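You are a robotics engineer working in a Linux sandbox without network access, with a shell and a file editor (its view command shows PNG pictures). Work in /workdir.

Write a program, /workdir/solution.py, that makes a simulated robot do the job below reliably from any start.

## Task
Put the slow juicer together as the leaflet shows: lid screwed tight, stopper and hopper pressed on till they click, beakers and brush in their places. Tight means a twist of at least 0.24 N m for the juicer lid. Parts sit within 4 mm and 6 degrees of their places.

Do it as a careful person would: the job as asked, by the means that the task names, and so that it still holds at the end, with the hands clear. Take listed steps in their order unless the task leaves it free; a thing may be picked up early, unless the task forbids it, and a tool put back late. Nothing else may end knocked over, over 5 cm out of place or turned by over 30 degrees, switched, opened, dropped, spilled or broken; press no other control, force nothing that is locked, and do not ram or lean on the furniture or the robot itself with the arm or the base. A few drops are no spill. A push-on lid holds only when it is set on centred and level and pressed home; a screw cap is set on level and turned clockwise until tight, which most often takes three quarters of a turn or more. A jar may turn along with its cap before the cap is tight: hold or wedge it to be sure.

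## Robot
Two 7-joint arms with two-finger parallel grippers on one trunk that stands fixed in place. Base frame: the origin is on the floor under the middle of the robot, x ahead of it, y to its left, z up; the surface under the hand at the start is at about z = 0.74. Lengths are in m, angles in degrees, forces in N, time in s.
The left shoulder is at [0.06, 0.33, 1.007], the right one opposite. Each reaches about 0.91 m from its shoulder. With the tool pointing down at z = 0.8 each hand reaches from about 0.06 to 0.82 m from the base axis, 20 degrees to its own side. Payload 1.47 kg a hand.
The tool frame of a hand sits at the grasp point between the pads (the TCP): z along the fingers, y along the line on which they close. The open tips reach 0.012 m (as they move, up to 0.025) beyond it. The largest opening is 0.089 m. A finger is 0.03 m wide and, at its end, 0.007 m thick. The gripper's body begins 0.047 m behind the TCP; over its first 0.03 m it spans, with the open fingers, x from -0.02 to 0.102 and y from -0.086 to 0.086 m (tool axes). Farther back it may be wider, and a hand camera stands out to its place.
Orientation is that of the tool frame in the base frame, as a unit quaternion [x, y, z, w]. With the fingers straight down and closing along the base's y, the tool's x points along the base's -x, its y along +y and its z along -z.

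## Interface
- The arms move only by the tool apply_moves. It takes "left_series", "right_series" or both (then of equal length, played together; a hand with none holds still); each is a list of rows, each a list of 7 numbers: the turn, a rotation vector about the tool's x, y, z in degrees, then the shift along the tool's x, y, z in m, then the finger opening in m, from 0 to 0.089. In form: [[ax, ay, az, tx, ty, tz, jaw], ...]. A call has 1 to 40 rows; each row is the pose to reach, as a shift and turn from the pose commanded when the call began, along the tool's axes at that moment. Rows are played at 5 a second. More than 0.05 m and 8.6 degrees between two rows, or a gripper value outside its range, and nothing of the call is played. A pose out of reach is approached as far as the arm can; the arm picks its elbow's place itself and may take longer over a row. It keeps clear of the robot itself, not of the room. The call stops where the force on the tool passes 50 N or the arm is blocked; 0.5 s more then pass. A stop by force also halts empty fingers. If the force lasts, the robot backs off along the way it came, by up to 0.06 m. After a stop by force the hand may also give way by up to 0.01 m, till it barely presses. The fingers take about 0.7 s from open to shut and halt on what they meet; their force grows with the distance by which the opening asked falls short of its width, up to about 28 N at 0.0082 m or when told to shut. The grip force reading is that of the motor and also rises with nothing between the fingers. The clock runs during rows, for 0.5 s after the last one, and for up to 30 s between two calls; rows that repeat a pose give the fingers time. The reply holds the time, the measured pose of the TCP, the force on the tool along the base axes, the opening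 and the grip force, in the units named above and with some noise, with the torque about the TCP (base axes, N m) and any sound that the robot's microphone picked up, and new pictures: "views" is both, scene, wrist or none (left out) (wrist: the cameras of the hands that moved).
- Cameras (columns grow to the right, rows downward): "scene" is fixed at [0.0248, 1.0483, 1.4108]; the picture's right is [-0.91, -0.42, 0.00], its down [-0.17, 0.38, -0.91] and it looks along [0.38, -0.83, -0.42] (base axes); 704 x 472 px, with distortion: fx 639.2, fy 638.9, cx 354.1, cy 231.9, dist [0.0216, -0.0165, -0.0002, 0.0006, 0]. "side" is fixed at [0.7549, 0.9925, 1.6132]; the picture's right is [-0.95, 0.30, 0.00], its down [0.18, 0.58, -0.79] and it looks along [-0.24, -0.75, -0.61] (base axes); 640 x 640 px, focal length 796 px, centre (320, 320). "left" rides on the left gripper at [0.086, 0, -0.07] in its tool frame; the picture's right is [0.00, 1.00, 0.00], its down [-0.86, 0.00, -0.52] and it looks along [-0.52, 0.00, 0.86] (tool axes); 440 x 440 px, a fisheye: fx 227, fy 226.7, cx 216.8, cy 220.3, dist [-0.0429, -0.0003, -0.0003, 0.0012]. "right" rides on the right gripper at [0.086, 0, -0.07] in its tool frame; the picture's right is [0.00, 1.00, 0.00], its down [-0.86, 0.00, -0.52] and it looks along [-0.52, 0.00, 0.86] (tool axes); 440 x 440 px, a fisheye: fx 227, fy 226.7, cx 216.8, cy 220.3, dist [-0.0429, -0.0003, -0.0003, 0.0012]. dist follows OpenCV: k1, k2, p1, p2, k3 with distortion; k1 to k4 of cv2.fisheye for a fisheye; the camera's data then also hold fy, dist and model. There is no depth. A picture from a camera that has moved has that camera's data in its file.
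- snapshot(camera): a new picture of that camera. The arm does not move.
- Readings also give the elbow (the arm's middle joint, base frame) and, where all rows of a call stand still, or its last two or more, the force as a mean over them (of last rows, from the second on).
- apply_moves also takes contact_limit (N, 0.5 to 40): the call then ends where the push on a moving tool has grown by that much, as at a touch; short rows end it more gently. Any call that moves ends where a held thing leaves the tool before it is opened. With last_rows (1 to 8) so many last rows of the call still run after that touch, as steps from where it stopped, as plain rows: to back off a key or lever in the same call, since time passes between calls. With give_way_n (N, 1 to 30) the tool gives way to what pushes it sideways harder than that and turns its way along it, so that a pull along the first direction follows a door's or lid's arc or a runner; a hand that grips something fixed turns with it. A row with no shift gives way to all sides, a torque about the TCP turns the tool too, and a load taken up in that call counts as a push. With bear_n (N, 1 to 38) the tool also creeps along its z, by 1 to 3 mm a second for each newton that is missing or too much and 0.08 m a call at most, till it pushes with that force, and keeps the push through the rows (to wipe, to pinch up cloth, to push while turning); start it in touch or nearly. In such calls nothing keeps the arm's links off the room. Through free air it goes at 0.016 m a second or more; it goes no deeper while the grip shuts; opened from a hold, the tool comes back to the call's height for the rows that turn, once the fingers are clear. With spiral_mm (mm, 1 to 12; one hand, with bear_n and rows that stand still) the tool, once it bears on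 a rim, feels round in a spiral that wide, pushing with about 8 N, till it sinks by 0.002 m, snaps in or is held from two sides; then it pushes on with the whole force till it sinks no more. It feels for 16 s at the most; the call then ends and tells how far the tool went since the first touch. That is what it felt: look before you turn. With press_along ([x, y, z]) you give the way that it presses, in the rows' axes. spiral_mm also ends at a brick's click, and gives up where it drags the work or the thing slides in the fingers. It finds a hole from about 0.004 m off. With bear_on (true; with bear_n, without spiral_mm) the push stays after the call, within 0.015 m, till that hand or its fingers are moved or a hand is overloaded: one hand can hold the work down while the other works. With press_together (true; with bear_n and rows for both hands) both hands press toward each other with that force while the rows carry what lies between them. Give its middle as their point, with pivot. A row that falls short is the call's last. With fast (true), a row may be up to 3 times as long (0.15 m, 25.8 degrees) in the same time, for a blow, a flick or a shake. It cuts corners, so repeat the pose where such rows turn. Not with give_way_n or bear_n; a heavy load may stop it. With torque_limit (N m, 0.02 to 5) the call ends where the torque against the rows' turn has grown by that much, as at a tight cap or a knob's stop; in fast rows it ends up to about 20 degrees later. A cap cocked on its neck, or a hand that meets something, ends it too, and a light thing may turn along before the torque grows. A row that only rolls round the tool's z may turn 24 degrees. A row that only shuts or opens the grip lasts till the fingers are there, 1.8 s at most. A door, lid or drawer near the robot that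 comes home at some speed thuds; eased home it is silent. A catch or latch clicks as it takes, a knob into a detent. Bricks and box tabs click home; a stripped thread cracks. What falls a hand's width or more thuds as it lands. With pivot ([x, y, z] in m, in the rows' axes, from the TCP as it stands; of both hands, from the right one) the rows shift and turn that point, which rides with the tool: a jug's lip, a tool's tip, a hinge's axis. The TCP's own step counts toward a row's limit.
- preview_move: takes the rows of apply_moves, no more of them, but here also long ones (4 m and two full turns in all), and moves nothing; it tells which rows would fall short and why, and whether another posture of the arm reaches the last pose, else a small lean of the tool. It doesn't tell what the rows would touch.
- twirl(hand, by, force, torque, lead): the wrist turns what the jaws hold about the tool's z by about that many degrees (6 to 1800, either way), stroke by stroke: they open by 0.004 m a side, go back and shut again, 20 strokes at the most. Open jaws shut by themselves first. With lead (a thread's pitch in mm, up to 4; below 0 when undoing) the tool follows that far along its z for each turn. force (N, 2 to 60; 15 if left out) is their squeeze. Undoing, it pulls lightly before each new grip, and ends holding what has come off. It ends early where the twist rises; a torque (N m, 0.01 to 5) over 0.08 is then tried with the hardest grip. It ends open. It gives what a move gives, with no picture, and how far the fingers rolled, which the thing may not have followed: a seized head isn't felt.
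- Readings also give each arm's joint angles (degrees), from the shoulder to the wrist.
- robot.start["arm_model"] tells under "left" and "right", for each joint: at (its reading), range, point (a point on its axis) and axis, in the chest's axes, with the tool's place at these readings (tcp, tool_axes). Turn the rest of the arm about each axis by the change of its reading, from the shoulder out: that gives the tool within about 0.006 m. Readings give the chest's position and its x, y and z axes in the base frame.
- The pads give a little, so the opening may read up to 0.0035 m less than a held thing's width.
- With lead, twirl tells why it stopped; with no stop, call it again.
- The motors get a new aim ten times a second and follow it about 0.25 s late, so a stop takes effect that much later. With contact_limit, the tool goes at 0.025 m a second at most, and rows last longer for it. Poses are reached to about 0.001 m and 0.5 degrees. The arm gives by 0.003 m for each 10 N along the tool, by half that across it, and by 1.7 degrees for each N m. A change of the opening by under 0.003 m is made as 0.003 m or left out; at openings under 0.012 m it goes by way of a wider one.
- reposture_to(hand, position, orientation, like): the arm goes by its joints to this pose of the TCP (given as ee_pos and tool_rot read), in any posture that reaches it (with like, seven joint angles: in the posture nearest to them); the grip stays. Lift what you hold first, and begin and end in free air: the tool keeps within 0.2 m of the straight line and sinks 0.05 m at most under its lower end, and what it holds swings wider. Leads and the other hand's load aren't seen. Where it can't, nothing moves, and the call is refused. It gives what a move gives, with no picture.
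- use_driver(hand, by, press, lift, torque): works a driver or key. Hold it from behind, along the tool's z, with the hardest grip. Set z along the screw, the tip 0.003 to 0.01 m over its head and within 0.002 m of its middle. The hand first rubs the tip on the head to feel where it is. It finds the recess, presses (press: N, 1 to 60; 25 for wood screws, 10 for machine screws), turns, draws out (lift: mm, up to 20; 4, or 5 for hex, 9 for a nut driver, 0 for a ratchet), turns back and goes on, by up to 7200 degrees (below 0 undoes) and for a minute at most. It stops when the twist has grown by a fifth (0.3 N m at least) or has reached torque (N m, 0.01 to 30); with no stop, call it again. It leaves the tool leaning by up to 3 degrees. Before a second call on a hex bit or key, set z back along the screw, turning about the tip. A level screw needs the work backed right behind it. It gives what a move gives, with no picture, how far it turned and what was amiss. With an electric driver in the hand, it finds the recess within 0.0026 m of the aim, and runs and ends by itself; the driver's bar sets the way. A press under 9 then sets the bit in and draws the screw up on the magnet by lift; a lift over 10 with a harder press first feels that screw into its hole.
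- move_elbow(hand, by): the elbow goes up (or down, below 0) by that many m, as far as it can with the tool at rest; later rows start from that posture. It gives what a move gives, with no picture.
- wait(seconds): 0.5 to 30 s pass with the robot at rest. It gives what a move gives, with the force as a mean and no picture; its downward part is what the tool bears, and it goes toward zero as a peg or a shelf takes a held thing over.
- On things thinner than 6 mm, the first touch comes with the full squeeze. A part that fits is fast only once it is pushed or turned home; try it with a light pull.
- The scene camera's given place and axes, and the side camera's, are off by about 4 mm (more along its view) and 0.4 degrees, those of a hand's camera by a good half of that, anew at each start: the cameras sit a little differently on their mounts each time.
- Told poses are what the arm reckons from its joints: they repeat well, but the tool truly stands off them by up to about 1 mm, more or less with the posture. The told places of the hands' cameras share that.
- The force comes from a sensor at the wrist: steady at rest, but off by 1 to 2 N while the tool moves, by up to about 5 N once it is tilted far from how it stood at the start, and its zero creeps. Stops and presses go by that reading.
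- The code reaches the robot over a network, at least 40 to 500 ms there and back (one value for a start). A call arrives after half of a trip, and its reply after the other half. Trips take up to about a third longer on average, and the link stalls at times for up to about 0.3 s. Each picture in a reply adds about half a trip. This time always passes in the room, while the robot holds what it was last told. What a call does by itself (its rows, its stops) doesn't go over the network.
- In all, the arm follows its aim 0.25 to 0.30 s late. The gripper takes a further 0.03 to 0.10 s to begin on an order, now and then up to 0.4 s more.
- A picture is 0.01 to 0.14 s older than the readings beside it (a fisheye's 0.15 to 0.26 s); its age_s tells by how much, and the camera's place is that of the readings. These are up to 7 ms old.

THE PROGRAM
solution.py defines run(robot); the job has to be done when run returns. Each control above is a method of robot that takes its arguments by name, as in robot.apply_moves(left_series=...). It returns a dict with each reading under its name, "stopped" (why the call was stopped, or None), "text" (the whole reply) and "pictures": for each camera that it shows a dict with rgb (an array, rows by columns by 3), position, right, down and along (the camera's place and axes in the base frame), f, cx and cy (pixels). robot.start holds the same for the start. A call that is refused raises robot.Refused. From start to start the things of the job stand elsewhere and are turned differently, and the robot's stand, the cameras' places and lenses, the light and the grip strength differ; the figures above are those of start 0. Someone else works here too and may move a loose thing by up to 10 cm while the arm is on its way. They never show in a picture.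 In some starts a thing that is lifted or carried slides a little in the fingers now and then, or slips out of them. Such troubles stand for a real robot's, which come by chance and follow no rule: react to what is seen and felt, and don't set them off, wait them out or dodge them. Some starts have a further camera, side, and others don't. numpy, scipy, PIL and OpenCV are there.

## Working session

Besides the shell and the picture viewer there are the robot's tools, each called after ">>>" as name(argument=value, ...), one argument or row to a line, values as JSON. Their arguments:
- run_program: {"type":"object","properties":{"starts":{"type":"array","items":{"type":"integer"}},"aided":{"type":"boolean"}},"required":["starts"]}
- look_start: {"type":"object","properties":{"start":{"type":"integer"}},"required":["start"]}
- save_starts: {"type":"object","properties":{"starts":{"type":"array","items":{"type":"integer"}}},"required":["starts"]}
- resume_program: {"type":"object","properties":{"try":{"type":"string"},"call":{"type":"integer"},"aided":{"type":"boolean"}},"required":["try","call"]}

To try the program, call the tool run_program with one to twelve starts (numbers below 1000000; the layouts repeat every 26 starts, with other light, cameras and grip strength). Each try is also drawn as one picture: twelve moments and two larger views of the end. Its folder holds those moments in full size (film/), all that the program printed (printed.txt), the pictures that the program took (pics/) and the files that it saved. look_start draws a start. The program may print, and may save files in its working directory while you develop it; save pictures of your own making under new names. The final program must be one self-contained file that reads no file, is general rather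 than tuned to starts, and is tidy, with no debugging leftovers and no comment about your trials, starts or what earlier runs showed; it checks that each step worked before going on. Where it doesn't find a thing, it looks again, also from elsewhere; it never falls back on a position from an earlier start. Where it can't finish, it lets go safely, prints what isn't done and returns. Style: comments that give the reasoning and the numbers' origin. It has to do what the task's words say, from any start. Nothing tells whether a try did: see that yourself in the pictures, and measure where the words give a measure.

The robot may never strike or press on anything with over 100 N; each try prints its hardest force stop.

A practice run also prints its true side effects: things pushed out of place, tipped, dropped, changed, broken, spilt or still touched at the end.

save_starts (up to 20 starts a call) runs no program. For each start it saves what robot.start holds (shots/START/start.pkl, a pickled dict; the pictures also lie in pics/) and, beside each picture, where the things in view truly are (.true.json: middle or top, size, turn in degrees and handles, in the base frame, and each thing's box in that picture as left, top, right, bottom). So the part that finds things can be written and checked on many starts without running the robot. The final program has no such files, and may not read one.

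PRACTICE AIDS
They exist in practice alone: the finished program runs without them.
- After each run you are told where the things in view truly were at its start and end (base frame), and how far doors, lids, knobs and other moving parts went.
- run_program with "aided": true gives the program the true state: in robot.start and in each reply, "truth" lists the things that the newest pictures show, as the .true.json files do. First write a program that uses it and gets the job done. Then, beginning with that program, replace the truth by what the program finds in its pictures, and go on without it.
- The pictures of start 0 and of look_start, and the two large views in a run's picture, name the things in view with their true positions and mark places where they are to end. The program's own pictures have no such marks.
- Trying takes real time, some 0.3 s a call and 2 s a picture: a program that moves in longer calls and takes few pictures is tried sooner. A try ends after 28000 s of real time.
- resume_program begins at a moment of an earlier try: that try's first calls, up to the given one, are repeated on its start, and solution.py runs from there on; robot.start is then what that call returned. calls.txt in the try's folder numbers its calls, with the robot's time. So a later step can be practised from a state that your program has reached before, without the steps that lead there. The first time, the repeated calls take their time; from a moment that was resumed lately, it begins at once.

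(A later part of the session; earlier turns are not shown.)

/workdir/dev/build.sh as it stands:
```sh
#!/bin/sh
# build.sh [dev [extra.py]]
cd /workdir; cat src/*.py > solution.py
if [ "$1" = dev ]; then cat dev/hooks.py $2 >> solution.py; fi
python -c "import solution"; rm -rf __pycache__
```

```bash
cd /workdir; cat src/40_sight*; cat src/30_parts*
```

```text
# ---------------------------------------------------------------------------
# Sight: the edges that a solid should show are laid over a hand camera's
# picture, and its pose is changed until they match the picture's own edges.
# ---------------------------------------------------------------------------

TABLE_SPOTS = np.array([(x, y, TABLE) for x in np.arange(0.22, 0.8, 0.02)
                        for y in np.arange(-0.45, 0.45, 0.02)])


def sample(image, pixels, method=cv2.INTER_LINEAR):
    """The image at an n x m array of pixels; 0 outside of it."""
    return cv2.remap(image, pixels.astype(np.float32), None, method)


def likeness(tint, colour):
    """How much each tint is like a colour. Shade and gloss halve or double brightness and hue.

    The stronger a hue, the better it tells a part on its own, even in the deep shade of a nook.
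    """
    hue = colour[1:]
    strength = np.clip(tint[..., 1:] @ hue / (hue @ hue + 1e-6), 0.5, 2)
    off_hue = norm(tint[..., 1:] - strength[..., None] * hue) / (0.05 + 0.1 * norm(hue))
    off_light = (tint[..., 0] - colour[0]) / (0.45 + 1.5 * norm(hue))
    return np.float32(np.exp(-(off_hue ** 2 + off_light ** 2) / 2))


class View:
    """One picture of a hand's fisheye camera, less what the balls over that hand cover."""

    def __init__(self, picture, mount, tool, balls):
        self.picture, self.tool = picture, tool
        axes = np.column_stack([picture[key] for key in ("right", "down", "along")])
        self.told = pose(picture["position"], Rotation.from_matrix(axes).as_matrix())
        self.remount(mount)
        self.image = cv2.GaussianBlur(np.float32(picture["rgb"]), (0, 0), 0.7)
        self.usable = self.beside_hand(balls)
        # Edge direction as a doubled angle, so that light-dark and dark-light count alike.
        # Its length levels off at 1 from about 3 grey values a pixel, which is above the grain.
        gx, gy = (cv2.Scharr(self.image, -1, k, 1 - k) / 32 for k in (1, 0))
        xx, yy, xy = (np.mean(product, 2) for product in (gx * gx, gy * gy, gx * gy))
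        self.flow = np.dstack([xx - yy, 2 * xy]) * (self.usable / (xx + yy + 5))[..., None]
        self.rough_flow = cv2.GaussianBlur(self.flow, (0, 0), 2.0)
        # Colours are taken against the grey table's, which cancels the light and the cast.
        table = self.project(TABLE_SPOTS[self.shows(TABLE_SPOTS)])
        grey = np.median(sample(self.image, table[None]) if len(table) else self.image, (0, 1))
        r, g, b = np.moveaxis(np.log((self.image + 8) / (grey + 8)), 2, 0)
        self.tint = np.dstack([(r + g + b) / 3, r - g, b - g])

    def remount(self, mount):
        """Allow for the camera sitting off its told place by this shift and turn."""
        self.T = self.told @ small(mount)
        self.eye = self.T[:3, 3]

    def from_tool(self, tool):
        """The same camera with the hand elsewhere, to tell what it would show from there."""
        view = copy(self)
        view.T = tool @ inverse(self.tool) @ self.T
        view.eye = view.T[:3, 3]
        return view

    def project(self, P):
        lens, Q = self.picture, (P - self.eye) @ self.T[:3, :3]
        out = np.hypot(Q[..., 0], Q[..., 1]) + 1e-9
        angle = np.arctan2(out, Q[..., 2])
        scale = angle * np.polyval([*lens["dist"][::-1], 1], angle ** 2) / out
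        return Q[..., :2] * scale[..., None] * (lens["f"], lens["fy"]) + (lens["cx"], lens["cy"])

    def beside_hand(self, balls):
        """1 where the picture shows the room: in the lens's circle, and off the own hand."""
        lens, mask = self.picture, np.zeros(self.image.shape[:2], np.uint8)
        cv2.circle(mask, (int(lens["cx"]), int(lens["cy"])), int(1.04 * lens["f"]), 1, -1)
        mask[:2] = mask[-2:] = mask[:, :2] = mask[:, -2:] = 0
        middles = carry(self.tool, balls[:, :3])
        for middle, (u, v), (_, _, z, radius) in zip(middles, self.project(middles), balls):
            if z > CAMERA_AT[2]:
                size = lens["f"] * (radius + 2 * MM) / norm(middle - self.eye)
                cv2.circle(mask, (round(u), round(v)), round(size), 0, -1)
        return np.float32(cv2.morphologyEx(mask, cv2.MORPH_OPEN, np.ones((11, 11), np.uint8)))

    def shows(self, P, others=()):
        """Whether points are in the picture, and not behind any (solid, pose) of the others."""
        u, v = np.clip(self.project(P) + 0.5, 0, len(self.usable) - 1).astype(int).T
        shown = self.usable[v, u] > 0
        for solid, T in others:
            back = inverse(T)
            shown[shown] = ~solid.hides(carry(back, P[shown]), carry(back, self.eye)[0])
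        return shown

    def edges(self, solid, T, others=()):
        """The solid's edges that this picture should show, some four pixels apart."""
        eye = carry(inverse(T), self.eye)[0]
        P, D = solid.edges(eye, np.clip(norm(eye - solid.middle) / 60, 2 * MM, 5 * MM))
        shown = self.shows(carry(T, P), others)
        return P[shown], D[shown]

    def lay(self, P, D, T):
        """Pixels and directions in the picture of edges at a pose, or at a stack of poses."""
        pixels = self.project(carry(T, P))
        return pixels, unit(self.project(carry(T, P + D * MM)) - pixels)

    def agreement(self, pixels, way, rough):
        flow = sample(self.rough_flow if rough else self.flow, pixels)
        u, v = way[..., 0], way[..., 1]
        return np.sum(flow[..., 0] * (v * v - u * u) - flow[..., 1] * (2 * u * v), -1)

    def support(self, P, D, poses, rough=False):
        """For each pose, how many of the edge points lie on an edge that runs their way."""
        return self.agreement(*self.lay(P, D, poses), rough)

    def shifted(self, P, shifts):
        """Pixels of points after each of many short shifts, taken as linear for speed."""
        rates = (self.project(P + MM * np.eye(3)[:, None]) - self.project(P)) / MM
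        return np.float32(self.project(P)) + np.tensordot(np.float32(shifts), np.float32(rates), 1)

    def without(self, things, others):
        """A copy with the edges of known things wiped out, so that nothing else can claim them."""
        view, keep = copy(self), np.ones_like(self.usable)
        for solid, T in things:
            pixels, way = self.lay(*self.edges(solid, T, others), T)
            strokes = np.stack([pixels - 2 * way, pixels + 2 * way], 1)
            cv2.polylines(keep, np.int32(strokes + 0.5), False, 0, 4)
        view.flow = self.flow * keep[..., None]
        view.rough_flow = cv2.GaussianBlur(view.flow, (0, 0), 2.0)
        return view

    def shade(self, part, T, others):
        """The likeness to a part's colour at each spot of it that should show."""
        P = carry(T, part.spots)
        tints = sample(self.tint, self.project(P)[None])[0]
        return likeness(tints, part.colour)[self.shows(P, others)]

    def match(self, P, D, T, window):
        """The picture's edge within a window (pixels) of each point: place, normal, weight."""
        pixels, way = self.lay(P, D, T)
        normal, offsets = way[:, ::-1] * [1, -1], np.arange(-window - 1, window + 1.1, 0.5)
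        line = pixels[:, None] + offsets[:, None] * normal[:, None]
        colours = sum(sample(self.image, line + k * way[:, None], cv2.INTER_CUBIC)
                      for k in (-1.2, 0, 1.2)) / 3
        slope = norm(colours[:, 2:] - colours[:, :-2]) / np.sqrt(3)
        offsets, inner = offsets[2:-2], slope[:, 1:-1]
        peak = (inner >= slope[:, 2:]) & (inner > slope[:, :-2])
        best = np.argmax(peak * np.sqrt(inner) * np.exp(-(offsets / window) ** 2), 1)
        each = np.arange(len(P))
        before, at, after = (slope[each, best + k] for k in range(3))
        found = peak[each, best]
        bend = np.minimum(before - 2 * at + after, -1e-6)       # a parabola through the peak
        offset = offsets[best] + found * (before - after) / bend / 4
        return pixels + offset[:, None] * normal, normal, found * np.clip((at - 1) / 5, 0, 1)


def least_squares(misses, weights, x, spread):
    """The x that makes misses(x) (pixels) small, with outliers played down.

    Each x is expected within its spread of 0. Neighbouring edge points err alike, so a
    point counts as if it were good to one pixel only.
    """
    free = np.flatnonzero(spread)
    x = np.array(x, float)
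    for _ in range(3):
        miss = misses(x)
        J = np.column_stack([(misses(x + 1e-5 * (np.arange(len(x)) == k)) - miss) / 1e-5
                             for k in free])
        w = weights / (1 + (miss / 0.7) ** 2)
        x[free] -= np.linalg.solve(J.T @ (J * w[:, None]) + np.diag(spread[free] ** -2.0),
                                   J.T @ (w * miss) + x[free] / spread[free] ** 2)
    return x


def twist(x=0.0, y=0.0, z=0.0, about_x=0.0, about_y=0.0, about_z=0.0):
    """Shifts (mm) and turns (degrees) as small() takes them; of lists, every combination."""
    grid = np.stack(np.meshgrid(x, y, z, about_x, about_y, about_z), -1).reshape(-1, 6)
    return np.squeeze(grid * np.repeat([MM, np.pi / 180], 3))


def steps(reach, step):
    return np.arange(-reach, reach + step / 2, step)


def scatter(seen, frame, local, spread):
    """The offset that the pictures bear out best, from ever closer scatters round the best."""
    random, count = np.random.default_rng(0), sum(len(P) for _, P, _ in seen)
    skip, best = count // 200 + 1, np.zeros((1, 6))
    for width in (1.3, 0.6, 0.3, 0.15):
        draws = 40 * np.count_nonzero(spread) ** 2
        tries = np.vstack([np.zeros(6), best,
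                           random.choice(best, draws)
                           + width * spread * random.normal(size=(draws, 6))])
        poses = frame @ small(tries) @ local
        merit = sum(view.support(P[::skip], D[::skip], poses, width > 0.5) for view, P, D in seen)
        # The fewer points there are, the less they can speak for an unlikely offset.
        doubt = norm(tries / (spread + 1e-9)) ** 2 / min(count, 300)
        best = tries[np.argsort(doubt - merit * skip / count)[:12]]
    return best[0]


def fit(views, solid, T, others, frame, spread):
    """Match a solid that is thought to be at T; it may be off by the spread along frame's axes.

    Gives its pose, the share of its edge points that the pictures bear out, and their number.
    """
    seen = [(view, *view.edges(solid, T, others)) for view in views]
    seen = [entry for entry in seen if len(entry[1]) > 5]
    count = sum(len(P) for _, P, _ in seen)
    if not count:
        return T, 0.0, 0
    local = inverse(frame) @ T
    x = scatter(seen, frame, local, spread)
    for window in (3, 2, 1.5):
        found = [view.match(P, D, frame @ small(x) @ local, window) for view, P, D in seen]

        def misses(x):
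            moved = frame @ small(x) @ local
            return np.concatenate([np.sum((view.project(carry(moved, P)) - pixels) * normal, 1)
                                   for (view, P, _), (pixels, normal, _) in zip(seen, found)])

        x = least_squares(misses, np.concatenate([f[2] for f in found]), x, spread)
    T = frame @ small(x) @ local
    return T, sum(view.support(P, D, T[None])[0] for view, P, D in seen) / count, count


def rough_mount(view):
    """How a camera sits off its told place, to 1 mm, from where it sees its open fingers."""
    whole = View(view.picture, np.zeros(6), view.tool, np.zeros((0, 4)))
    seen = fit([whole], OPEN_PADS, view.tool, [], whole.T, twist(3, 3, 7))[0]
    return np.r_[(view.tool - seen)[:3, 3] @ whole.T[:3, :3], 0, 0, 0]


def calibrate(views, mount, things):
    """A camera's mount more closely, from its views of (solid, pose) things.

    Only the true mount lets each thing stand at one spot in the views from all sides.
    """
    spread = np.concatenate([twist(3, 3, 3, 0.3, 0.3, 0.3)]     # as the task gives the mounts
                            + [twist(5, 5, about_z=3)] * len(things))
    x = np.r_[mount, np.zeros(6 * len(things))]
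    seen = [(view, k, *view.edges(*thing, things[:k] + things[k + 1:]))
            for view in views for k, thing in enumerate(things)]
    seen = [entry for entry in seen if len(entry[2]) > 10]

    def arrange(x):
        for view in views:
            view.remount(x[:6])
        return np.array([T for _, T in things]) @ small(x[6:].reshape(-1, 6))

    for window in (3, 2, 1.5, 1.5):
        poses = arrange(x)
        found = [view.match(P, D, poses[k], window) for view, k, P, D in seen]

        def misses(x):
            moved = arrange(x)
            return np.concatenate([np.sum((view.project(carry(moved[k], P)) - pixels) * normal, 1)
                                   for (view, k, P, _), (pixels, normal, _) in zip(seen, found)])

        x = least_squares(misses, np.concatenate([f[2] for f in found]), x, spread)
    arrange(x)
    return x[:6]


# ---------------------------------------------------------------------------
# The juicer. Shapes (mm) and colours were measured in close pictures, places
# follow the leaflet. A part's frame is at the middle of its foot, z up; the
# base's and the bowl's x runs from JUICE to PULP.
# ---------------------------------------------------------------------------

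AROUND = np.arange(0, 360, 15)            # sides from which a part may be taken
SPINS = np.array([turn("z", side) for side in AROUND])
HALVES = SPINS[::12]                      # no turn, and half a turn


class Grip:
    """Where the pads take a part (mm), and all the tool poses that do so.

    The pads close along y on the point (0, out, height), with their tips `bite` beyond it.
    A part too wide for the jaws is taken by its wall, which may lean. The tool may pitch
    about the closing line, as this leaves the pads flat on the part; the first pitch is best.
    Height and bite may be given for each pitch. A lug is taken in a frame of its own.
    """

    def __init__(self, width, height, bite, pitches=(0, 15, 30, 45), out=0, lean=0, spare=20,
                 lug=None):
        self.width, self.open = width * MM, min(OPEN, (width + spare) * MM)
        self.pivot = shift(z=tip_depth(self.width) - 10 * MM)        # what a part swings about
        self.by_wall = out > 0
        styles = [(rank, shift(0, out * MM, z * MM) @ turn("x", -lean) @ turn("z", flip)
                   @ turn("y", sign * pitch) @ POINT_DOWN
                   @ shift(z=deep * MM - tip_depth(self.width)))
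                  for rank, (pitch, z, deep) in enumerate(np.broadcast(pitches, height, bite))
                  for sign in ((1, -1) if pitch else (1,)) for flip in ((0, 180) if out else (0,))]
        self.rank = np.repeat([rank for rank, _ in styles], len(AROUND))
        self.tools = np.vstack([SPINS @ (T if lug is None else lug @ T) for _, T in styles])
        # A lug is at one side only; the other poses serve to set the part down turned.
        self.takes = np.tile((AROUND == 0) | (lug is None), len(styles))


class Part:
    """One part of the juicer.

    colour: brightness, red over green and blue over green, as logs of the ratio to the table's.
    grips: the usual one, then one for when it has fallen over, with the pads off the table.
    host, place: what it fits on, and where in that part's frame (mm). Heights over that place
    (mm): free, where it is clear of everything; meets, where it first has to fit; proud, where
    it rests until it is fastened; drop, where the fingers run out of room and let go.
    period: the turn after which it looks the same, 0 if it is round.
    tilts: those at which it can rest on the table, the likeliest first.
    """

    def __init__(self, name, colour, pieces, grips=(), host=None, place=(0, 0, 0),
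                 free=0, meets=0, proud=0, drop=0, period=0, tilts=(0,)):
        self.name, self.colour, self.grips, self.period = name, np.array(colour), grips, period
        self.host, self.place = host, pose(np.array(place) * MM)
        self.free, self.meets, self.proud, self.drop = np.array([free, meets, proud, drop]) * MM
        self.solid = Solid(*pieces)
        self.body = Solid(*(p for p in pieces if isinstance(p, Coil)
                            or isinstance(p, Lathe) and not p.at.any()))       # less lugs and ribs
        self.spots = self.body.points[::len(self.body.points) // 40 + 1]
        self.rests = [self.body.resting(tilt) if tilt else standing(0, 0) for tilt in tilts]
        # At the table a hand can turn a part over by 100 degrees; from there it topples by itself.
        self.lays = self.rests[:2] + [self.body.resting(80)] * (180 in tilts and tilts[1] < 70)


BEAKER_RING = [(31, 9, 0), (34, 9, 0), (34, 17.6), (31, 17.6)]
BASE = Part("base", (-1.1, 0.98, 0), [
    Block((-139.6, 139.6), (-77, 77), (0, 10)),
    Lathe([(0, 9), (56.9, 10.6), (53.8, 95.6), (54.5, 104), (29.8, 104, 0), (29.8, 109.2),
           (5, 109.2, 0), (5, 149), (0, 151)]),
    Lathe(BEAKER_RING, (96, 0)), Lathe(BEAKER_RING, (-96, 0)),
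    Lathe([(8.9, 10, 0), (12.7, 10.6), (12.7, 40), (8.9, 40)], (56, -60.3)),
    Block((-17.3, 17.3), (46.5, 72), (10, 109)),
    Block((-17, -8), (57.5, 73), (109, 134)), Block((8, 17), (57.5, 73), (109, 134))],
    period=360)
BEAKER = [Lathe([(0, 0), (28.5, 0), (29, 70), (26, 70), (26, 3, 0), (0, 3)])]
BEAKER_GRIPS = [Grip(58, 52, 10), Grip(58, (40, 35, 30, 25), 10, (60, 90, 120, 135))]
JUICE = Part("juice beaker", (0, 0.01, -0.03), BEAKER, BEAKER_GRIPS,
             BASE, (-96, 0, 12), free=26, meets=6, tilts=(0, 90, 180))
PULP = Part("pulp beaker", (-1.0, -0.5, -0.5), BEAKER, BEAKER_GRIPS,
            BASE, (96, 0, 12), free=26, meets=6, tilts=(0, 90, 180))
SIEVE = Part("foam sieve", (-0.25, 0, 0.02), [
    Lathe([(0, 0), (21, 0), (24.5, 17, 0), (29.5, 17.5), (29.5, 27), (21.8, 27), (21.8, 17),
           (18, 2, 0), (0, 2)])],
    [Grip(59, 22, 6), Grip(59, (22, 6.5, 2.5), (9, 9, 16), (70, 120, 142))],
    JUICE, (0, 0, 52), free=38, meets=18, drop=4, tilts=(0, 64, 180))
BOWL = Part("juicing bowl", (-0.35, -0.05, 0.05), [
    Lathe([(6, 0, 0), (52, 0), (52, 12), (52, 62), (49, 62), (49, 12.5), (6, 12.5)]),
    Block((-86, -50), (-10.7, 10.7), (8, 21)), Block((50, 81.2), (-13.5, 13.5), (11, 25.6)),
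    Block((-6.1, 6.1), (50, 70.7), (14.5, 27.5)),
    Lathe([(0, 21), (3.8, 21), (3.8, 31), (0, 31)], (-74.4, 0))],
    [Grip(5, 50, (12, 12, 8, 3), out=49.5),
     Grip(12, 20, (0, 2), (135, 160), lug=turn("z", 90) @ shift(x=66 * MM))],
    BASE, (0, 0, 105), free=66, meets=46, period=360, tilts=(0, 90, 180))
STOPPER = Part("spout stopper", (-0.6, 0.25, 0.45), [
    Lathe([(0, 12), (4, 12, 0), (4, 0), (8.8, 0), (8.8, 14, 0), (10.3, 17, 0), (10.3, 21),
           (5, 22, 0), (0, 22)])],
    [Grip(21, 18, 11), Grip(20, (7, 11, 11, 11, 12), (-5.5, 1, 6, 1, -4), (45, 65, 85, 105, 141))],
    BOWL, (-74.4, 0, 21.5), free=30, meets=10, proud=1.5, tilts=(0, 85, 180))
WIPER = Part("wiper frame", (-0.5, 0.55, -0.5), [
    Lathe([(40, 0), (46.5, 0), (46.5, 8), (40, 8)]),
    Lathe([(42, 47), (48, 47), (48, 61), (42, 61)]),
    *[Block((42, 46.5), (-4.5, 4.5), (8, 47), yaw) for yaw in (45, 135, 225, 315)]],
    [Grip(8, 54, 9, out=44), Grip(8, 4, 9, (135, 150), out=43)],
    BOWL, (0, 0, 12.5), free=70, meets=50, drop=6, period=90, tilts=(0, 88, 180))
STRAINER = Part("strainer cone", (-0.85, 0, 0.01), [
    Lathe([(6, 0, 0), (26.5, 0), (39, 56, 0), (40.7, 56), (40.7, 71), (37, 71), (37, 56),
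           (23.5, 3), (6, 3, 0)])],
    [Grip(81, 64, 6, (0, 6, 20, 35, 60)), Grip(63, 10, 6, (90, 120, 135)),
     Grip(4, 64, (6, 4, 2), (0, 15, 30), out=39, spare=16)],
    BASE, (0, 0, 117.5), free=80, meets=34, drop=6, tilts=(0, 76, 180))
AUGER = Part("auger", (-0.95, 0.31, -0.31), [
    Lathe([(0, 0), (18.9, 0), (18.1, 14, 0), (17.3, 54.5, 0), (15.7, 59.5, 0), (11, 65.5, 0),
           (10.5, 84), (0, 84)]),
    Coil((16, 9.8), (27.2, 54.3), 2.25, 3.7), Coil((10.5, 11.3), (22.2, 55.8), 2.25, 2.2)],
    [Grip(22, 76, (8, 6, 3, 0)), Grip(22, (80, 80, 77, 78), (8, 8, 2, 6), (60, 80, 80, 100))],
    BASE, (0, 0, 120.5), free=87, meets=30, period=360, tilts=(0, 78, 107))
LID = Part("juicer lid", (-0.52, -0.01, 0.04), [
    Lathe([(52, 0, 0), (56.2, 0), (56.2, 14), (54, 14, 0), (53.2, 35.4, 0), (50.2, 40, 0),
           (20.7, 40, 0), (20.7, 95), (17.3, 95), (17.3, 37, 0), (50, 34, 0)])],
    [Grip(42, 78, 10), Grip(42, 72, 8, (60, 75, 90, 115)), Grip(6, 5, 7, (165, 145), out=54)],
    BOWL, (0, 0, 52.3), free=66, meets=12, proud=2, tilts=(0, 119))
HOPPER = Part("juicer hopper", (0.1, 0.02, -0.03), [
    Lathe([(21.5, 0), (25.5, 0), (25.5, 14, 0), (27, 16, 0), (45, 42), (42, 42), (24, 17),
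           (17.5, 17), (17.5, 14, 0), (21.5, 14, 0)])],
    [Grip(4, 34, (8, 6, 4, 2), out=38, lean=35, spare=16), Grip(52, -2, 8, (120, 135, 142))],
    LID, (0, 0, 80.7), free=34, meets=14, proud=1.5, tilts=(0, 65, 180))
PUSHER = Part("food pusher", (-1.2, 0, 0), [
    Lathe([(0, 0), (15.4, 0), (15.4, 47.5, 0), (21.5, 49.4), (11.9, 50.5, 0), (11.9, 82, 0),
           (14.1, 87, 0), (14.1, 93.1, 0), (10.7, 96, 0), (0, 96)])],
    [Grip(28, 89, 12), Grip(28, 80, (0, 3, 9), (45, 60, 90))],
    HOPPER, (0, 0, -28), free=86, meets=45, tilts=(0, 83, 100))
# The brush lies flat and has to stand, so the hand leans 45 degrees one way, then the other.
BRUSH = Part("cleaning brush", (-0.5, -0.35, 0.48), [
    Lathe([(0, 0), (6.9, 0), (7.8, 24, 0), (7.8, 61, 0), (6.6, 78, 0), (0, 78)]),
    Block((-6.6, 6.6), (-5.7, 2.4), (76, 112)), Block((-4.9, 4.9), (2.4, 13.6), (80, 110))],
    [Grip(16, 47, -7, (45, 55, 35)), Grip(16, 47, (5, 0), (90, 70))],
    BASE, (56, -60.3, 12), free=48, meets=30, period=360, tilts=(90,))
BRUSH_HEAD = Grip(20, 98, 0, (40, 25, 55), spare=16)

STEPS = (JUICE, PULP, SIEVE, BOWL, STOPPER, WIPER, STRAINER, AUGER, LID, HOPPER, PUSHER, BRUSH)

Touches = namedtuple("Touches", "tools rank jaw")


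def fingertips(point, jaw, leans, spins, toe=0, sides=AROUND):
    """Tool poses that set the fingertips on a point (mm) turned round a part's axis.

    A leaning tool touches with its lower edge, so it is set back by toe mm for each degree.
    """
    choices = list(product(sides, leans, spins))
    tools = [turn("z", side) @ pose(np.array(point) * MM) @ turn("y", lean)
             @ shift(x=-toe * MM * lean) @ turn("z", spin) @ POINT_DOWN
             @ shift(z=-tip_depth(jaw)) for side, lean, spin in choices]
    return Touches(np.array(tools), np.array([lean / 10 for _, lean, _ in choices]), jaw)


ON_STOPPER = fingertips((0, 0, 22), 0, (0, 15, 25), (90, 270), toe=0.28)
# Half open, the fingers bear on both sides of the funnel, which centres them.
IN_HOPPER = fingertips((0, 0, 22), 0.03, (0, 10, 20), (0, 180), toe=0.35)
ON_BOWL = fingertips((51.5, 0, 62), 0, (20, 30, 40), (0, 180), sides=range(-90, 91, 15))
```

```bash
cd /workdir; ls runs/057_start422; ls runs/057_start422/pics | wc -l; tail -130 runs/057_start422/calls.txt | cut -c1-170
```

```text
calls.txt
film
film.png
pics
printed.txt
solution.py
146
261 645.9 s snapshot
262 647.9 s reposture_to
263 649.2 s wait
264 649.4 s snapshot
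265 652.4 s apply_moves
266 669.4 s twirl
267 681.8 s twirl
268 682.7 s apply_moves
269 684.5 s apply_moves
270 685.8 s wait
271 686.0 s snapshot
272 688.5 s apply_moves
273 693.0 s reposture_to
274 694.2 s wait
275 694.4 s snapshot
276 699.7 s reposture_to
277 701.0 s reposture_to
278 702.6 s apply_moves
279 705.1 s reposture_to
280 706.4 s wait
281 706.6 s snapshot
282 710.1 s apply_moves
283 711.3 s wait
284 711.5 s snapshot
285 714.5 s apply_moves
286 715.9 s apply_moves
287 717.8 s apply_moves
288 735.5 s apply_moves
289 736.7 s wait
290 736.9 s snapshot
291 738.6 s apply_moves
292 739.6 s apply_moves
293 743.2 s apply_moves
294 744.4 s apply_moves
295 746.0 s apply_moves
296 747.2 s wait
297 747.4 s snapshot
298 750.2 s reposture_to
299 751.5 s apply_moves
300 752.9 s reposture_to
301 755.4 s reposture_to
302 756.6 s wait
303 756.8 s snapshot
304 759.1 s apply_moves
305 762.0 s apply_moves
306 763.8 s apply_moves
307 765.5 s apply_moves
308 767.3 s apply_moves
309 769.1 s apply_moves
310 771.4 s apply_moves
311 773.2 s apply_moves
312 774.7 s apply_moves
313 776.4 s apply_moves
314 777.7 s wait
315 777.9 s snapshot
316 780.6 s apply_moves
317 782.0 s reposture_to
318 783.6 s reposture_to
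319 784.9 s wait
320 785.2 s snapshot
321 788.2 s apply_moves
322 789.6 s apply_moves
323 791.6 s apply_moves
324 811.4 s apply_moves
325 812.6 s wait
326 812.9 s snapshot
327 814.2 s apply_moves
328 816.1 s apply_moves
329 822.5 s apply_moves
330 823.6 s apply_moves
331 825.4 s apply_moves
332 826.6 s wait
333 826.9 s snapshot
334 829.7 s reposture_to
335 830.9 s reposture_to
336 832.0 s apply_moves
337 835.3 s reposture_to
338 836.6 s wait
339 836.8 s snapshot
340 841.3 s apply_moves
341 842.5 s wait
342 842.8 s snapshot
343 846.0 s apply_moves
344 847.3 s apply_moves
345 849.3 s apply_moves
346 857.6 s apply_moves
347 858.9 s wait
348 859.1 s snapshot
349 860.7 s apply_moves
350 861.7 s apply_moves
351 866.2 s apply_moves
352 867.4 s apply_moves
353 869.0 s apply_moves
354 870.2 s wait
355 870.5 s snapshot
356 872.3 s apply_moves
357 874.4 s reposture_to
358 876.9 s reposture_to
359 879.2 s reposture_to
360 880.4 s apply_moves
361 883.8 s reposture_to
362 886.8 s reposture_to
363 889.9 s apply_moves
364 891.3 s apply_moves
365 895.2 s apply_moves
366 896.6 s apply_moves
367 898.4 s apply_moves
368 899.6 s wait
369 899.8 s snapshot
370 903.1 s apply_moves
371 906.6 s reposture_to
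372 908.4 s reposture_to
373 910.2 s reposture_to
374 912.6 s reposture_to
375 914.5 s reposture_to
376 915.9 s apply_moves
377 919.7 s reposture_to
378 921.0 s wait
379 921.2 s snapshot
380 929.3 s reposture_to
381 930.6 s wait
382 930.8 s snapshot
383 936.1 s reposture_to
384 937.5 s apply_moves
385 939.0 s reposture_to
386 941.6 s reposture_to
387 942.8 s wait
388 943.1 s snapshot
389 948.7 s reposture_to
390 951.0 s reposture_to
```

```bash
cd /workdir; cat src/68_scout*; cat dev/fs.py; cat dev/resume.py; ls dev
```

```text
# ---------------------------------------------------------------------------
# Keeping what is known of the room true to the pictures
# ---------------------------------------------------------------------------

# Large and plain parts come first, as those found tell what they hide of the others.
FINDING_ORDER = (BASE, BOWL, WIPER, PULP, STRAINER, LID, HOPPER, AUGER, JUICE, PUSHER, SIEVE,
                 BRUSH, STOPPER)
ALLOWED_SHIFT, ALLOWED_TURN = 4 * MM, 6   # from a part's place, as the task has it


def in_place(part, T, seat, slack):
    """Down and upright within what is allowed, times the slack.

    No seat has over 2.5 mm of play sideways, so there it is enough to be on the right one.
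    """
    off, (x, y, z) = inverse(seat) @ T, middle_of(part, T) - middle_of(part, seat)
    angle = max(tilt_of(off), abs(yaw_of(off)) * (part is BOWL))
    return np.hypot(x, y) < 8 * MM and max(abs(z) / ALLOWED_SHIFT, angle / ALLOWED_TURN) < slack


class Scout:
    def __init__(self, world, arms, planner):
        self.world, self.arms, self.planner = world, arms, planner
        self.camera = None                # any view with open fingers, to foresee others by

    def scene(self, without):
        """The (solid, pose) of all that can hide something."""
        held = [(arm.held.solid, arm.T @ arm.hold) for arm in self.arms
                if arm.held not in (None, without)]
        return self.world.things(without) + held + [(LEAFLET, self.world.leaflet)]

    # -- taking pictures

    def look_from(self, tools, cost, arms):
        clear = self.world.hand_gap(tools, hand_balls(OPEN)) > 0.02
        options = self.planner.options(tools[:, None], np.where(clear, cost, np.inf),
                                       [arm for arm in arms if not arm.held])
        return [self.planner.begin(options, OPEN)[0].look()] if options else []

    def tour(self, arm):
        """Four views of the arm's half of the table, its camera to a different side in each."""
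        side, views, heights = -arm.inward, [], np.array([0.29, 0.37])
        for x, y, yaw in ((0.42, 0.16, 90), (0.44, 0.2, 180), (0.62, 0.2, 270), (0.64, 0.2, 45)):
            tools = [shift(x, side * y, TABLE + up) @ turn("z", side * yaw) @ POINT_DOWN
                     for up in heights]
            views += self.look_from(np.array(tools), 30 * heights, [arm])
        return views

    def look_at(self, spots, views, weights=None):
        """The views, and the one that adds most to what they show of some spots."""
        (x, y, z), things = np.average(spots, 0, weights), self.scene(None)
        tools = np.array([shift(x, y, max(z, TABLE + 0.05) + up) @ spin @ shift(x=-out) @ POINT_DOWN
                          for spin in SPINS[::2] for up in (0.1, 0.2, 0.3)
                          for out in (-0.04, 0.04, 0.15)])
        sights = carry(tools, CAMERA_AT) - spots
        worth = np.array([self.camera.from_tool(tool).shows(spots, things) for tool in tools])
        worth = worth / np.maximum(norm(sights), 0.2)
        for view in views:                # a spot seen before gains only from a new side
            alike = np.sum(unit(sights) * unit(view.eye - spots), -1).clip(0) ** 8
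            worth *= 1 - view.shows(spots, things) * (0.3 + 0.7 * alike)
        cost = -8 * np.log(np.average(worth, 1, weights) + 1e-3)
        return views + self.look_from(tools, cost, self.arms)

    # -- the first look round

    def find_room(self, views):
        """The wall, from the line where the table meets it, and the leaflet, from its outline.

        Only views from that side resolve the line. It is double, with 4 cm of shadow between.
        """
        line = np.linspace((0.25, 0, TABLE), (0.8, 0, TABLE), 60)
        ys = np.arange(-0.8, -0.4, 0.002)
        along = np.tile([1.0, 0, 0], (len(line), 1))
        support = sum(view.support(line, along, small(twist(y=ys / MM)))
                      for view in views if view.eye[1] < 0)
        plain = (support > 0.6 * support.max()) & (ys < ys[support.argmax()] + 0.055)
        self.world.wall = ys[plain].max()
        poses = small(twist(steps(100, 5), steps(250, 5))) @ standing(0.8, 0) @ LEAFLET_LEAN
        T = poses[np.argmax(edge_score(views, SHEET, poses[len(poses) // 2], poses))]
        self.world.leaflet = fit(views, SHEET, T, [], pose(T[:3, 3]), twist(5, 5, about_z=2))[0]

    def cells(self, size=CELL):
        """Middles of cubes over table and robot stand, less those behind the wall or leaflet."""
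        corners = product(np.arange(0, 1.0, size), np.arange(-0.66, 0.62, size), [TABLE])
        cells = np.array(list(corners)) + size / 2
        _, y, z = carry(inverse(self.world.leaflet), cells).T
        in_sight = (z > -size / 2) | (abs(y) > 0.17)
        return cells[in_sight & (cells[:, 1] > self.world.wall - size / 2)]

    def least_seen(self, views):
        """The middle of the bare patch of table, within reach, that the views show worst."""
        cells, things = self.cells(), self.scene(None)
        in_reach = norm((cells[:, :2] - (0.48, -0.08)) / (0.46, 0.56)) < 1
        cells = cells[in_reach & (self.world.gaps(cells, 0) > 0.02)]
        seen = sum(view.shows(cells, things) & (norm(cells - view.eye) < 0.55) for view in views)
        dark = np.ones(len(cells)) * 0.4 ** seen
        return cells[np.argmax((norm(cells[:, None] - cells) < 0.1) @ dark)]

    def fill_in(self, views):
        for _ in range(5):
            views = self.look_about(self.least_seen(views), 0.2, views)
        return views

    def find_parts(self, views):
        """Find what stands on the table and is not known yet. Gives the parts that did not show."""
        world = self.world
        fresh = [view.without(world.things(), world.things()) for view in views]
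        for part in FINDING_ORDER:
            if part not in world.at:
                search = Search(part, views, world.things(), fresh)
                merit, T = search.on_table(self.cells(), part.rests[:1])
                if merit > PLAIN:
                    fresh = [view.without([(part.solid, T)], world.things()) for view in fresh]
                    world.at[part] = T
        world.fitted = {BASE} & set(world.at)
        return [part for part in FINDING_ORDER if part not in world.at]

    def survey(self):
        world = self.world
        world.wall = self.arms[1].chain.shoulder[1] - 0.16      # until it is seen, keep close in
        tours = {arm: self.tour(arm) for arm in self.arms}
        for arm, tour in tours.items():
            arm.mount = np.median([rough_mount(view) for view in tour], 0)
            for view in tour:
                view.remount(arm.mount)
        views = sum(tours.values(), [])
        self.camera = views[0]
        self.find_room(views)
        unseen = self.find_parts(views)
        for arm, tour in tours.items():
            arm.mount = calibrate(tour, arm.mount, world.things())
        for part, T in world.at.items():
            world.at[part] = sight_resting(views, part, T, self.scene(part), 2).T
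        if unseen:
            world.lost = dict.fromkeys(self.find_parts(self.fill_in(views)), standing(0.5, 0))

    # -- parts that are where they were

    def measure(self, views, part, reach):
        """Measure a part anew, to within some mm. One that should show and does not is lost."""
        T, keyed = self.world.at[part], part is BOWL and part in self.world.fitted
        seen = sight_resting(views, part, T, self.scene(part), reach, 0.5 if keyed else 4)
        if seen.sure:
            self.world.move(part, seen.T)
        elif seen.shown:
            self.world.lose(part, T)
        return part in self.world.at

    def confirm(self, view, part, reach):
        if not self.measure([view], part, reach):
            raise Setback(f"the {part.name} is not where it was")
        if part is BRUSH:
            self.check_bristles(view)

    def check_bristles(self, view):
        """From afar the brush looks much the same any way round; from close by its tufts tell."""
        T, others = self.world.at[BRUSH], self.scene(BRUSH)
        about = pose(middle_of(BRUSH, T))
        ways = [sight_resting([view], BRUSH, about @ end @ inverse(about) @ T @ side, others, 7)
                for end, side in product(HALVES, HALVES)]
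        merits = [way.sure * (way.score + tuft_stripes([view], way.T)) for way in ways]
        if max(merits) > merits[0] + 0.25:            # tufts give 0.3 to 0.9, clutter up to 0.2
            self.world.at[BRUSH] = ways[np.argmax(merits)].T
            raise Setback("the brush lies another way round")

    def check_base(self, view):
        """A corner of the base is too little to measure it by, but it shows if it has moved."""
        T = self.world.at[BASE]
        seen = sight_resting([view], BASE, T, self.scene(BASE), 2)
        if seen.shown and not seen.sure:
            self.world.lose(BASE, T)
            raise Setback("the base is not where it was")

    def showing(self, views, part, share):
        """The views that show so much of a part from close by."""
        P = carry(self.world.at[part], part.solid.points)
        return [view for view in views if norm(P - view.eye).min() < 0.35
                and view.shows(P, self.scene(part)).mean() > share]

    def review(self, views, but=None):
        """Measure all that stands on the table and shows well. Tells whether it was all there."""
        loose = [part for part in self.world.at if part is BASE or part not in self.world.fitted]
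        return all([self.measure(good, part, 2) for part in loose
                    if part is not but and (good := self.showing(views, part, 0.75))])

    def see_held(self, arm, view):
        """Measure how the part sits in the fingers.

        It can slide, swing and spin between the pads; only one held by its wall can tip sideways.
        """
        part, loose = arm.held, arm.grip.by_wall
        pitch = np.degrees(np.arctan2(arm.hold[0, 2], arm.hold[2, 2]))
        pivot = arm.T @ arm.grip.pivot @ turn("y", pitch)
        spin = 2 if loose or part.period else 0
        seen = sight_either([view], part, arm.T @ arm.hold, self.scene(part), pivot,
                            twist(0.8, 0.8, 0.5, 1.5 * loose, 1, spin),
                            twist(2.5, 1, 6, 5 * loose, 7, 2 * spin))
        if seen.sure:
            arm.hold = inverse(arm.T) @ seen.T

    # -- parts in their places

    def sight_seated(self, views, part, T):
        spins = 1 if part.period else 0
        seen = sight_either(views, part, T, self.scene(part), pose(middle_of(part, T)),
                            twist(1.2, 1.2, 0.7, 1, 1, 3 * spins), twist(4, 4, 9, 7, 7, 8 * spins))
        seen.T = end_to_match(views, part, seen.T, self.scene(part))
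        return seen

    def is_seated(self, part, T):
        """The margin is cut by what the cameras may miss, but a click is proof in itself."""
        world = self.world
        slack = 2 if part in world.fastened - {LID} else 0.9
        return part.host in world.fitted and in_place(part, T, self.resting_place(part), slack)

    def resting_place(self, part):
        return shift(z=0 if part in self.world.fastened else part.proud) @ self.world.seat(part)

    def settle(self, part, T):
        """Note where a part has been seen, and whether that is its place."""
        world = self.world
        if part is BASE:
            world.fitted.add(part)
        elif self.is_seated(part, T):
            (x, y, _), z = middle_of(part, T), self.resting_place(part)[2, 3]
            T = shift(x, y, z) @ turn("z", yaw_of(T))
            world.fitted.add(part)
        else:
            world.fitted.discard(part)
            for guest in world.guests(part):
                world.lose(guest, world.at[guest])
        world.move(part, T)

    def check_place(self, views, part, T):
        """See whether a part that should be at T is in its place; in doubt, from more sides."""
        seen = self.sight_seated(views, part, T)
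        for _ in range(2):
            if not (seen.sure and self.is_seated(part, seen.T)):
                views = self.look_at(carry(T, part.spots), views)
                seen = self.sight_seated(views, part, T)
        if seen.sure:
            self.settle(part, seen.T)
        else:
            self.world.lose(part, T)
        if part not in self.world.fitted:
            raise Setback(f"the {part.name} is not in its place")

    def inspect(self, views):
        """Check all fitted parts that two of the views show."""
        for part in STEPS:
            if part in self.world.fitted and len(good := self.showing(views, part, 0.42)) > 1:
                self.check_place(good, part, self.world.at[part])

    # -- lost parts

    def look_about(self, point, radius, views):
        """The views, and one more of the table round a point and of all that stands there."""
        spots = np.vstack([self.cells(0.028), self.world.spots() + 0.012 * UP])
        off = norm((spots - point)[:, :2]) / radius
        near = np.argsort(off)[:max(40, np.sum(off < 1))]
        return self.look_at(spots[near], views, np.exp(-2 * off[near]))

    def look_twice(self, part, T, views):
        spots = carry(T, part.spots)
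        return self.look_at(spots, self.look_at(spots, views))

    def glimpses(self, views, part, point, radius):
        """What may be the part: where it was or belongs, on the table, or anyhow on the rest."""
        world, search = self.world, Search(part, views, self.scene(part))
        cells = self.cells()[norm((self.cells() - point)[:, :2]) < radius]
        haunts = [world.lost[part]] + [world.seat(part) for host in {part.host} & world.fitted]
        yield from sorted([search.on_table(cells, part.rests), *map(search.near, haunts)],
                          key=lambda find: -find.merit)
        if part is not BASE:
            upper = np.vstack([cells + level * CELL * UP for level in range(1, 6)])
            borne = KDTree(world.spots()).query(upper)[0] < part.solid.size + CELL / 2
            yield search.anyhow(np.vstack([cells, upper[borne]]))

    def make_sure(self, views, part, glimpse):
        """Where a glimpsed part is, if the last two views bear it out on their own.

        A plain glimpse on the very spot where it was lost is no chance match, so it may stand.
        """
        search = Search(part, views, self.scene(part))
        merit, T = search.closely(glimpse.T)
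        alone = Search(part, views[-2:], search.others, search.fresh[-2:])
        if merit > PLAIN and alone.near(T).merit > FAINT:
            return T
        unmoved = in_place(part, glimpse.T, self.world.lost[part], 1)
        return glimpse.T if unmoved and glimpse.merit > PLAIN else None

    def hunt(self, part):
        """Look for a lost part in ever wider circles. In falling it may have moved others."""
        last, views, in_vain = self.world.lost[part], [], []
        point = middle_of(part, last)
        self.world.missing.discard(part)
        if self.is_seated(part, last):                # most likely it was only hard to see
            views = self.look_twice(part, last, views)
            if (seen := self.sight_seated(views, part, last)).sure:
                return self.settle(part, seen.T)
        for radius in (0.15, 0.35, np.inf):
            if radius == np.inf:
                views = self.fill_in([view for arm in self.arms for view in self.tour(arm)])
            else:
                for _ in range(3):
                    views = self.look_about(point, radius, views)
            self.review(views)
            for glimpse in self.glimpses(views, part, point, radius) if views else ():
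                merit, T = glimpse
                if merit > FAINT and all(apart(T, other)[0] > 0.01 for other in in_vain):
                    self.world.lost[part] = T         # so that the hands keep clear of it
                    views = self.look_twice(part, T, views)
                    self.world.lost[part] = last
                    if (sure := self.make_sure(views, part, glimpse)) is not None:
                        self.settle(part, sure)
                        return self.inspect(views)
                    in_vain.append(T)
        self.world.missing.add(part)
        raise Setback(f"the {part.name} is nowhere to be seen")
# fs.py RUN START : the survey of a FINAL-build try, replayed from its first eight pictures
exec(open('/workdir/dev/fake.py').read())
import json
def tours_of(run,st):
    d=f'/workdir/runs/{int(run):03d}_start{st}'
    fs=[f for f in sorted(glob.glob(d+'/pics/*.png')) if f.endswith(('left.png','right.png')) and '/000_' not in f][:8]
    s0=start(0); out={'left':[],'right':[]}
    for f in fs:
        side=f[:-4].split('_')[-1]; c=json.load(open(f[:-4]+'.json')); p0=s0['pictures'][side]
        cam=lambda c: pose(c['position'],Rotation.from_matrix(np.column_stack([c[k] for k in ('right','down','along')])).as_matrix())
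        T0=pose(s0[side+'_ee_pos'],Rotation.from_quat(s0[side+'_tool_rot']).as_matrix())
        tool=cam(c)@inverse(cam(p0))@T0
        out[side].append(View(dict(c,rgb=cv2.imread(f)[...,::-1].copy()),np.zeros(6),tool,hand_balls(OPEN)))
    for t in out.values():
        m=np.median([rough_mount(v) for v in t],0); [v.remount(m) for v in t]
    return out
if sys.argv[0].endswith('fs.py'):
    t=tours_of(*sys.argv[1:3]); views=t['left']+t['right']; w=World(); sc=Scout(w,[],None); sc.find_room(views)
    print('wall',w.wall,'leaflet',w.leaflet[:2,3],yaw_of(w.leaflet))
    line = np.linspace((0.25, 0, TABLE), (0.8, 0, TABLE), 60); ys = np.arange(-0.8, -0.4, 0.002); along = np.tile([1.0, 0, 0], (len(line), 1))
    sup = sum(view.support(line, along, small(twist(y=ys / MM))) for view in views)
    print([(round(y,3),round(s)) for y,s in zip(ys,sup) if s>0.3*sup.max()])
    ims=[]
    for v in t['right']:
        im=v.picture['rgb'][...,::-1].copy()
        for q in v.project(line+[0,w.wall,0]): cv2.circle(im,(int(q[0]),int(q[1])),1,(0,255,255),-1)
        ims.append(im[::-1,::-1].copy())
    sheet(ims,4)
# resume.py RUN.START CALL extra.py : dev build that goes on from the look with that call number; extra.py defines go_on(job, arm)
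import sys,glob,pickle,base64,os
run,st=map(int,sys.argv[1].split('.')); L=pickle.load(open(f'/workdir/runs/{run:03d}_start{st}/log.pkl','rb'))
l=[l for l in L if l['n']==int(sys.argv[2])][0]; l.setdefault('fastened',[n for n in l['fitted'] if n[-3:] in ('per','lid')]); l.setdefault('grip',0)
st=pickle.load(open(f"/workdir/shots/{st if os.path.exists(f'/workdir/shots/{st}') else st%26}/start.pkl",'rb')); st={k:st[k] for k in ('arm_model','chest position','chest axes')}
os.system(f'/workdir/dev/build.sh dev {sys.argv[3]}')
open('/workdir/solution.py','a').write(f"\nRESUME = {base64.b64encode(pickle.dumps((l,st)))!r}\n")
at.py
b5.py
bh.py
bp.py
bs.py
bt.py
bt2.py
build.sh
bz.py
c2.py
col.py
common.py
cov.py
crop.py
d1.py
drop.py
ed.py
ends.py
ends2.py
ends3.py
ev.sh
ev2.py
f1.py
fake.py
fault.py
fault2.py
final_051.txt
final_052.txt
final_055.txt
final_check.py
forces.py
fs.py
g1.py
g2.py
g3.py
gal.py
gap.py
geo_fit.py
go.py
go1.py
go2.py
h1.py
hb.py
hb1.py
hooks.py
hull.py
kin0.py
lib0.py
lint.py
m1.py
m2.py
m3.py
mem.py
mounts.py
moved.py
p1.py
p2.py
p3.py
pr.sh
raw.py
resume.py
s2.py
s3.py
sb.py
seg.sh
sfit.py
shapes_try.py
show.py
stat.py
sv.py
upto.py
wl.py
wl2.py
zoom.py
```

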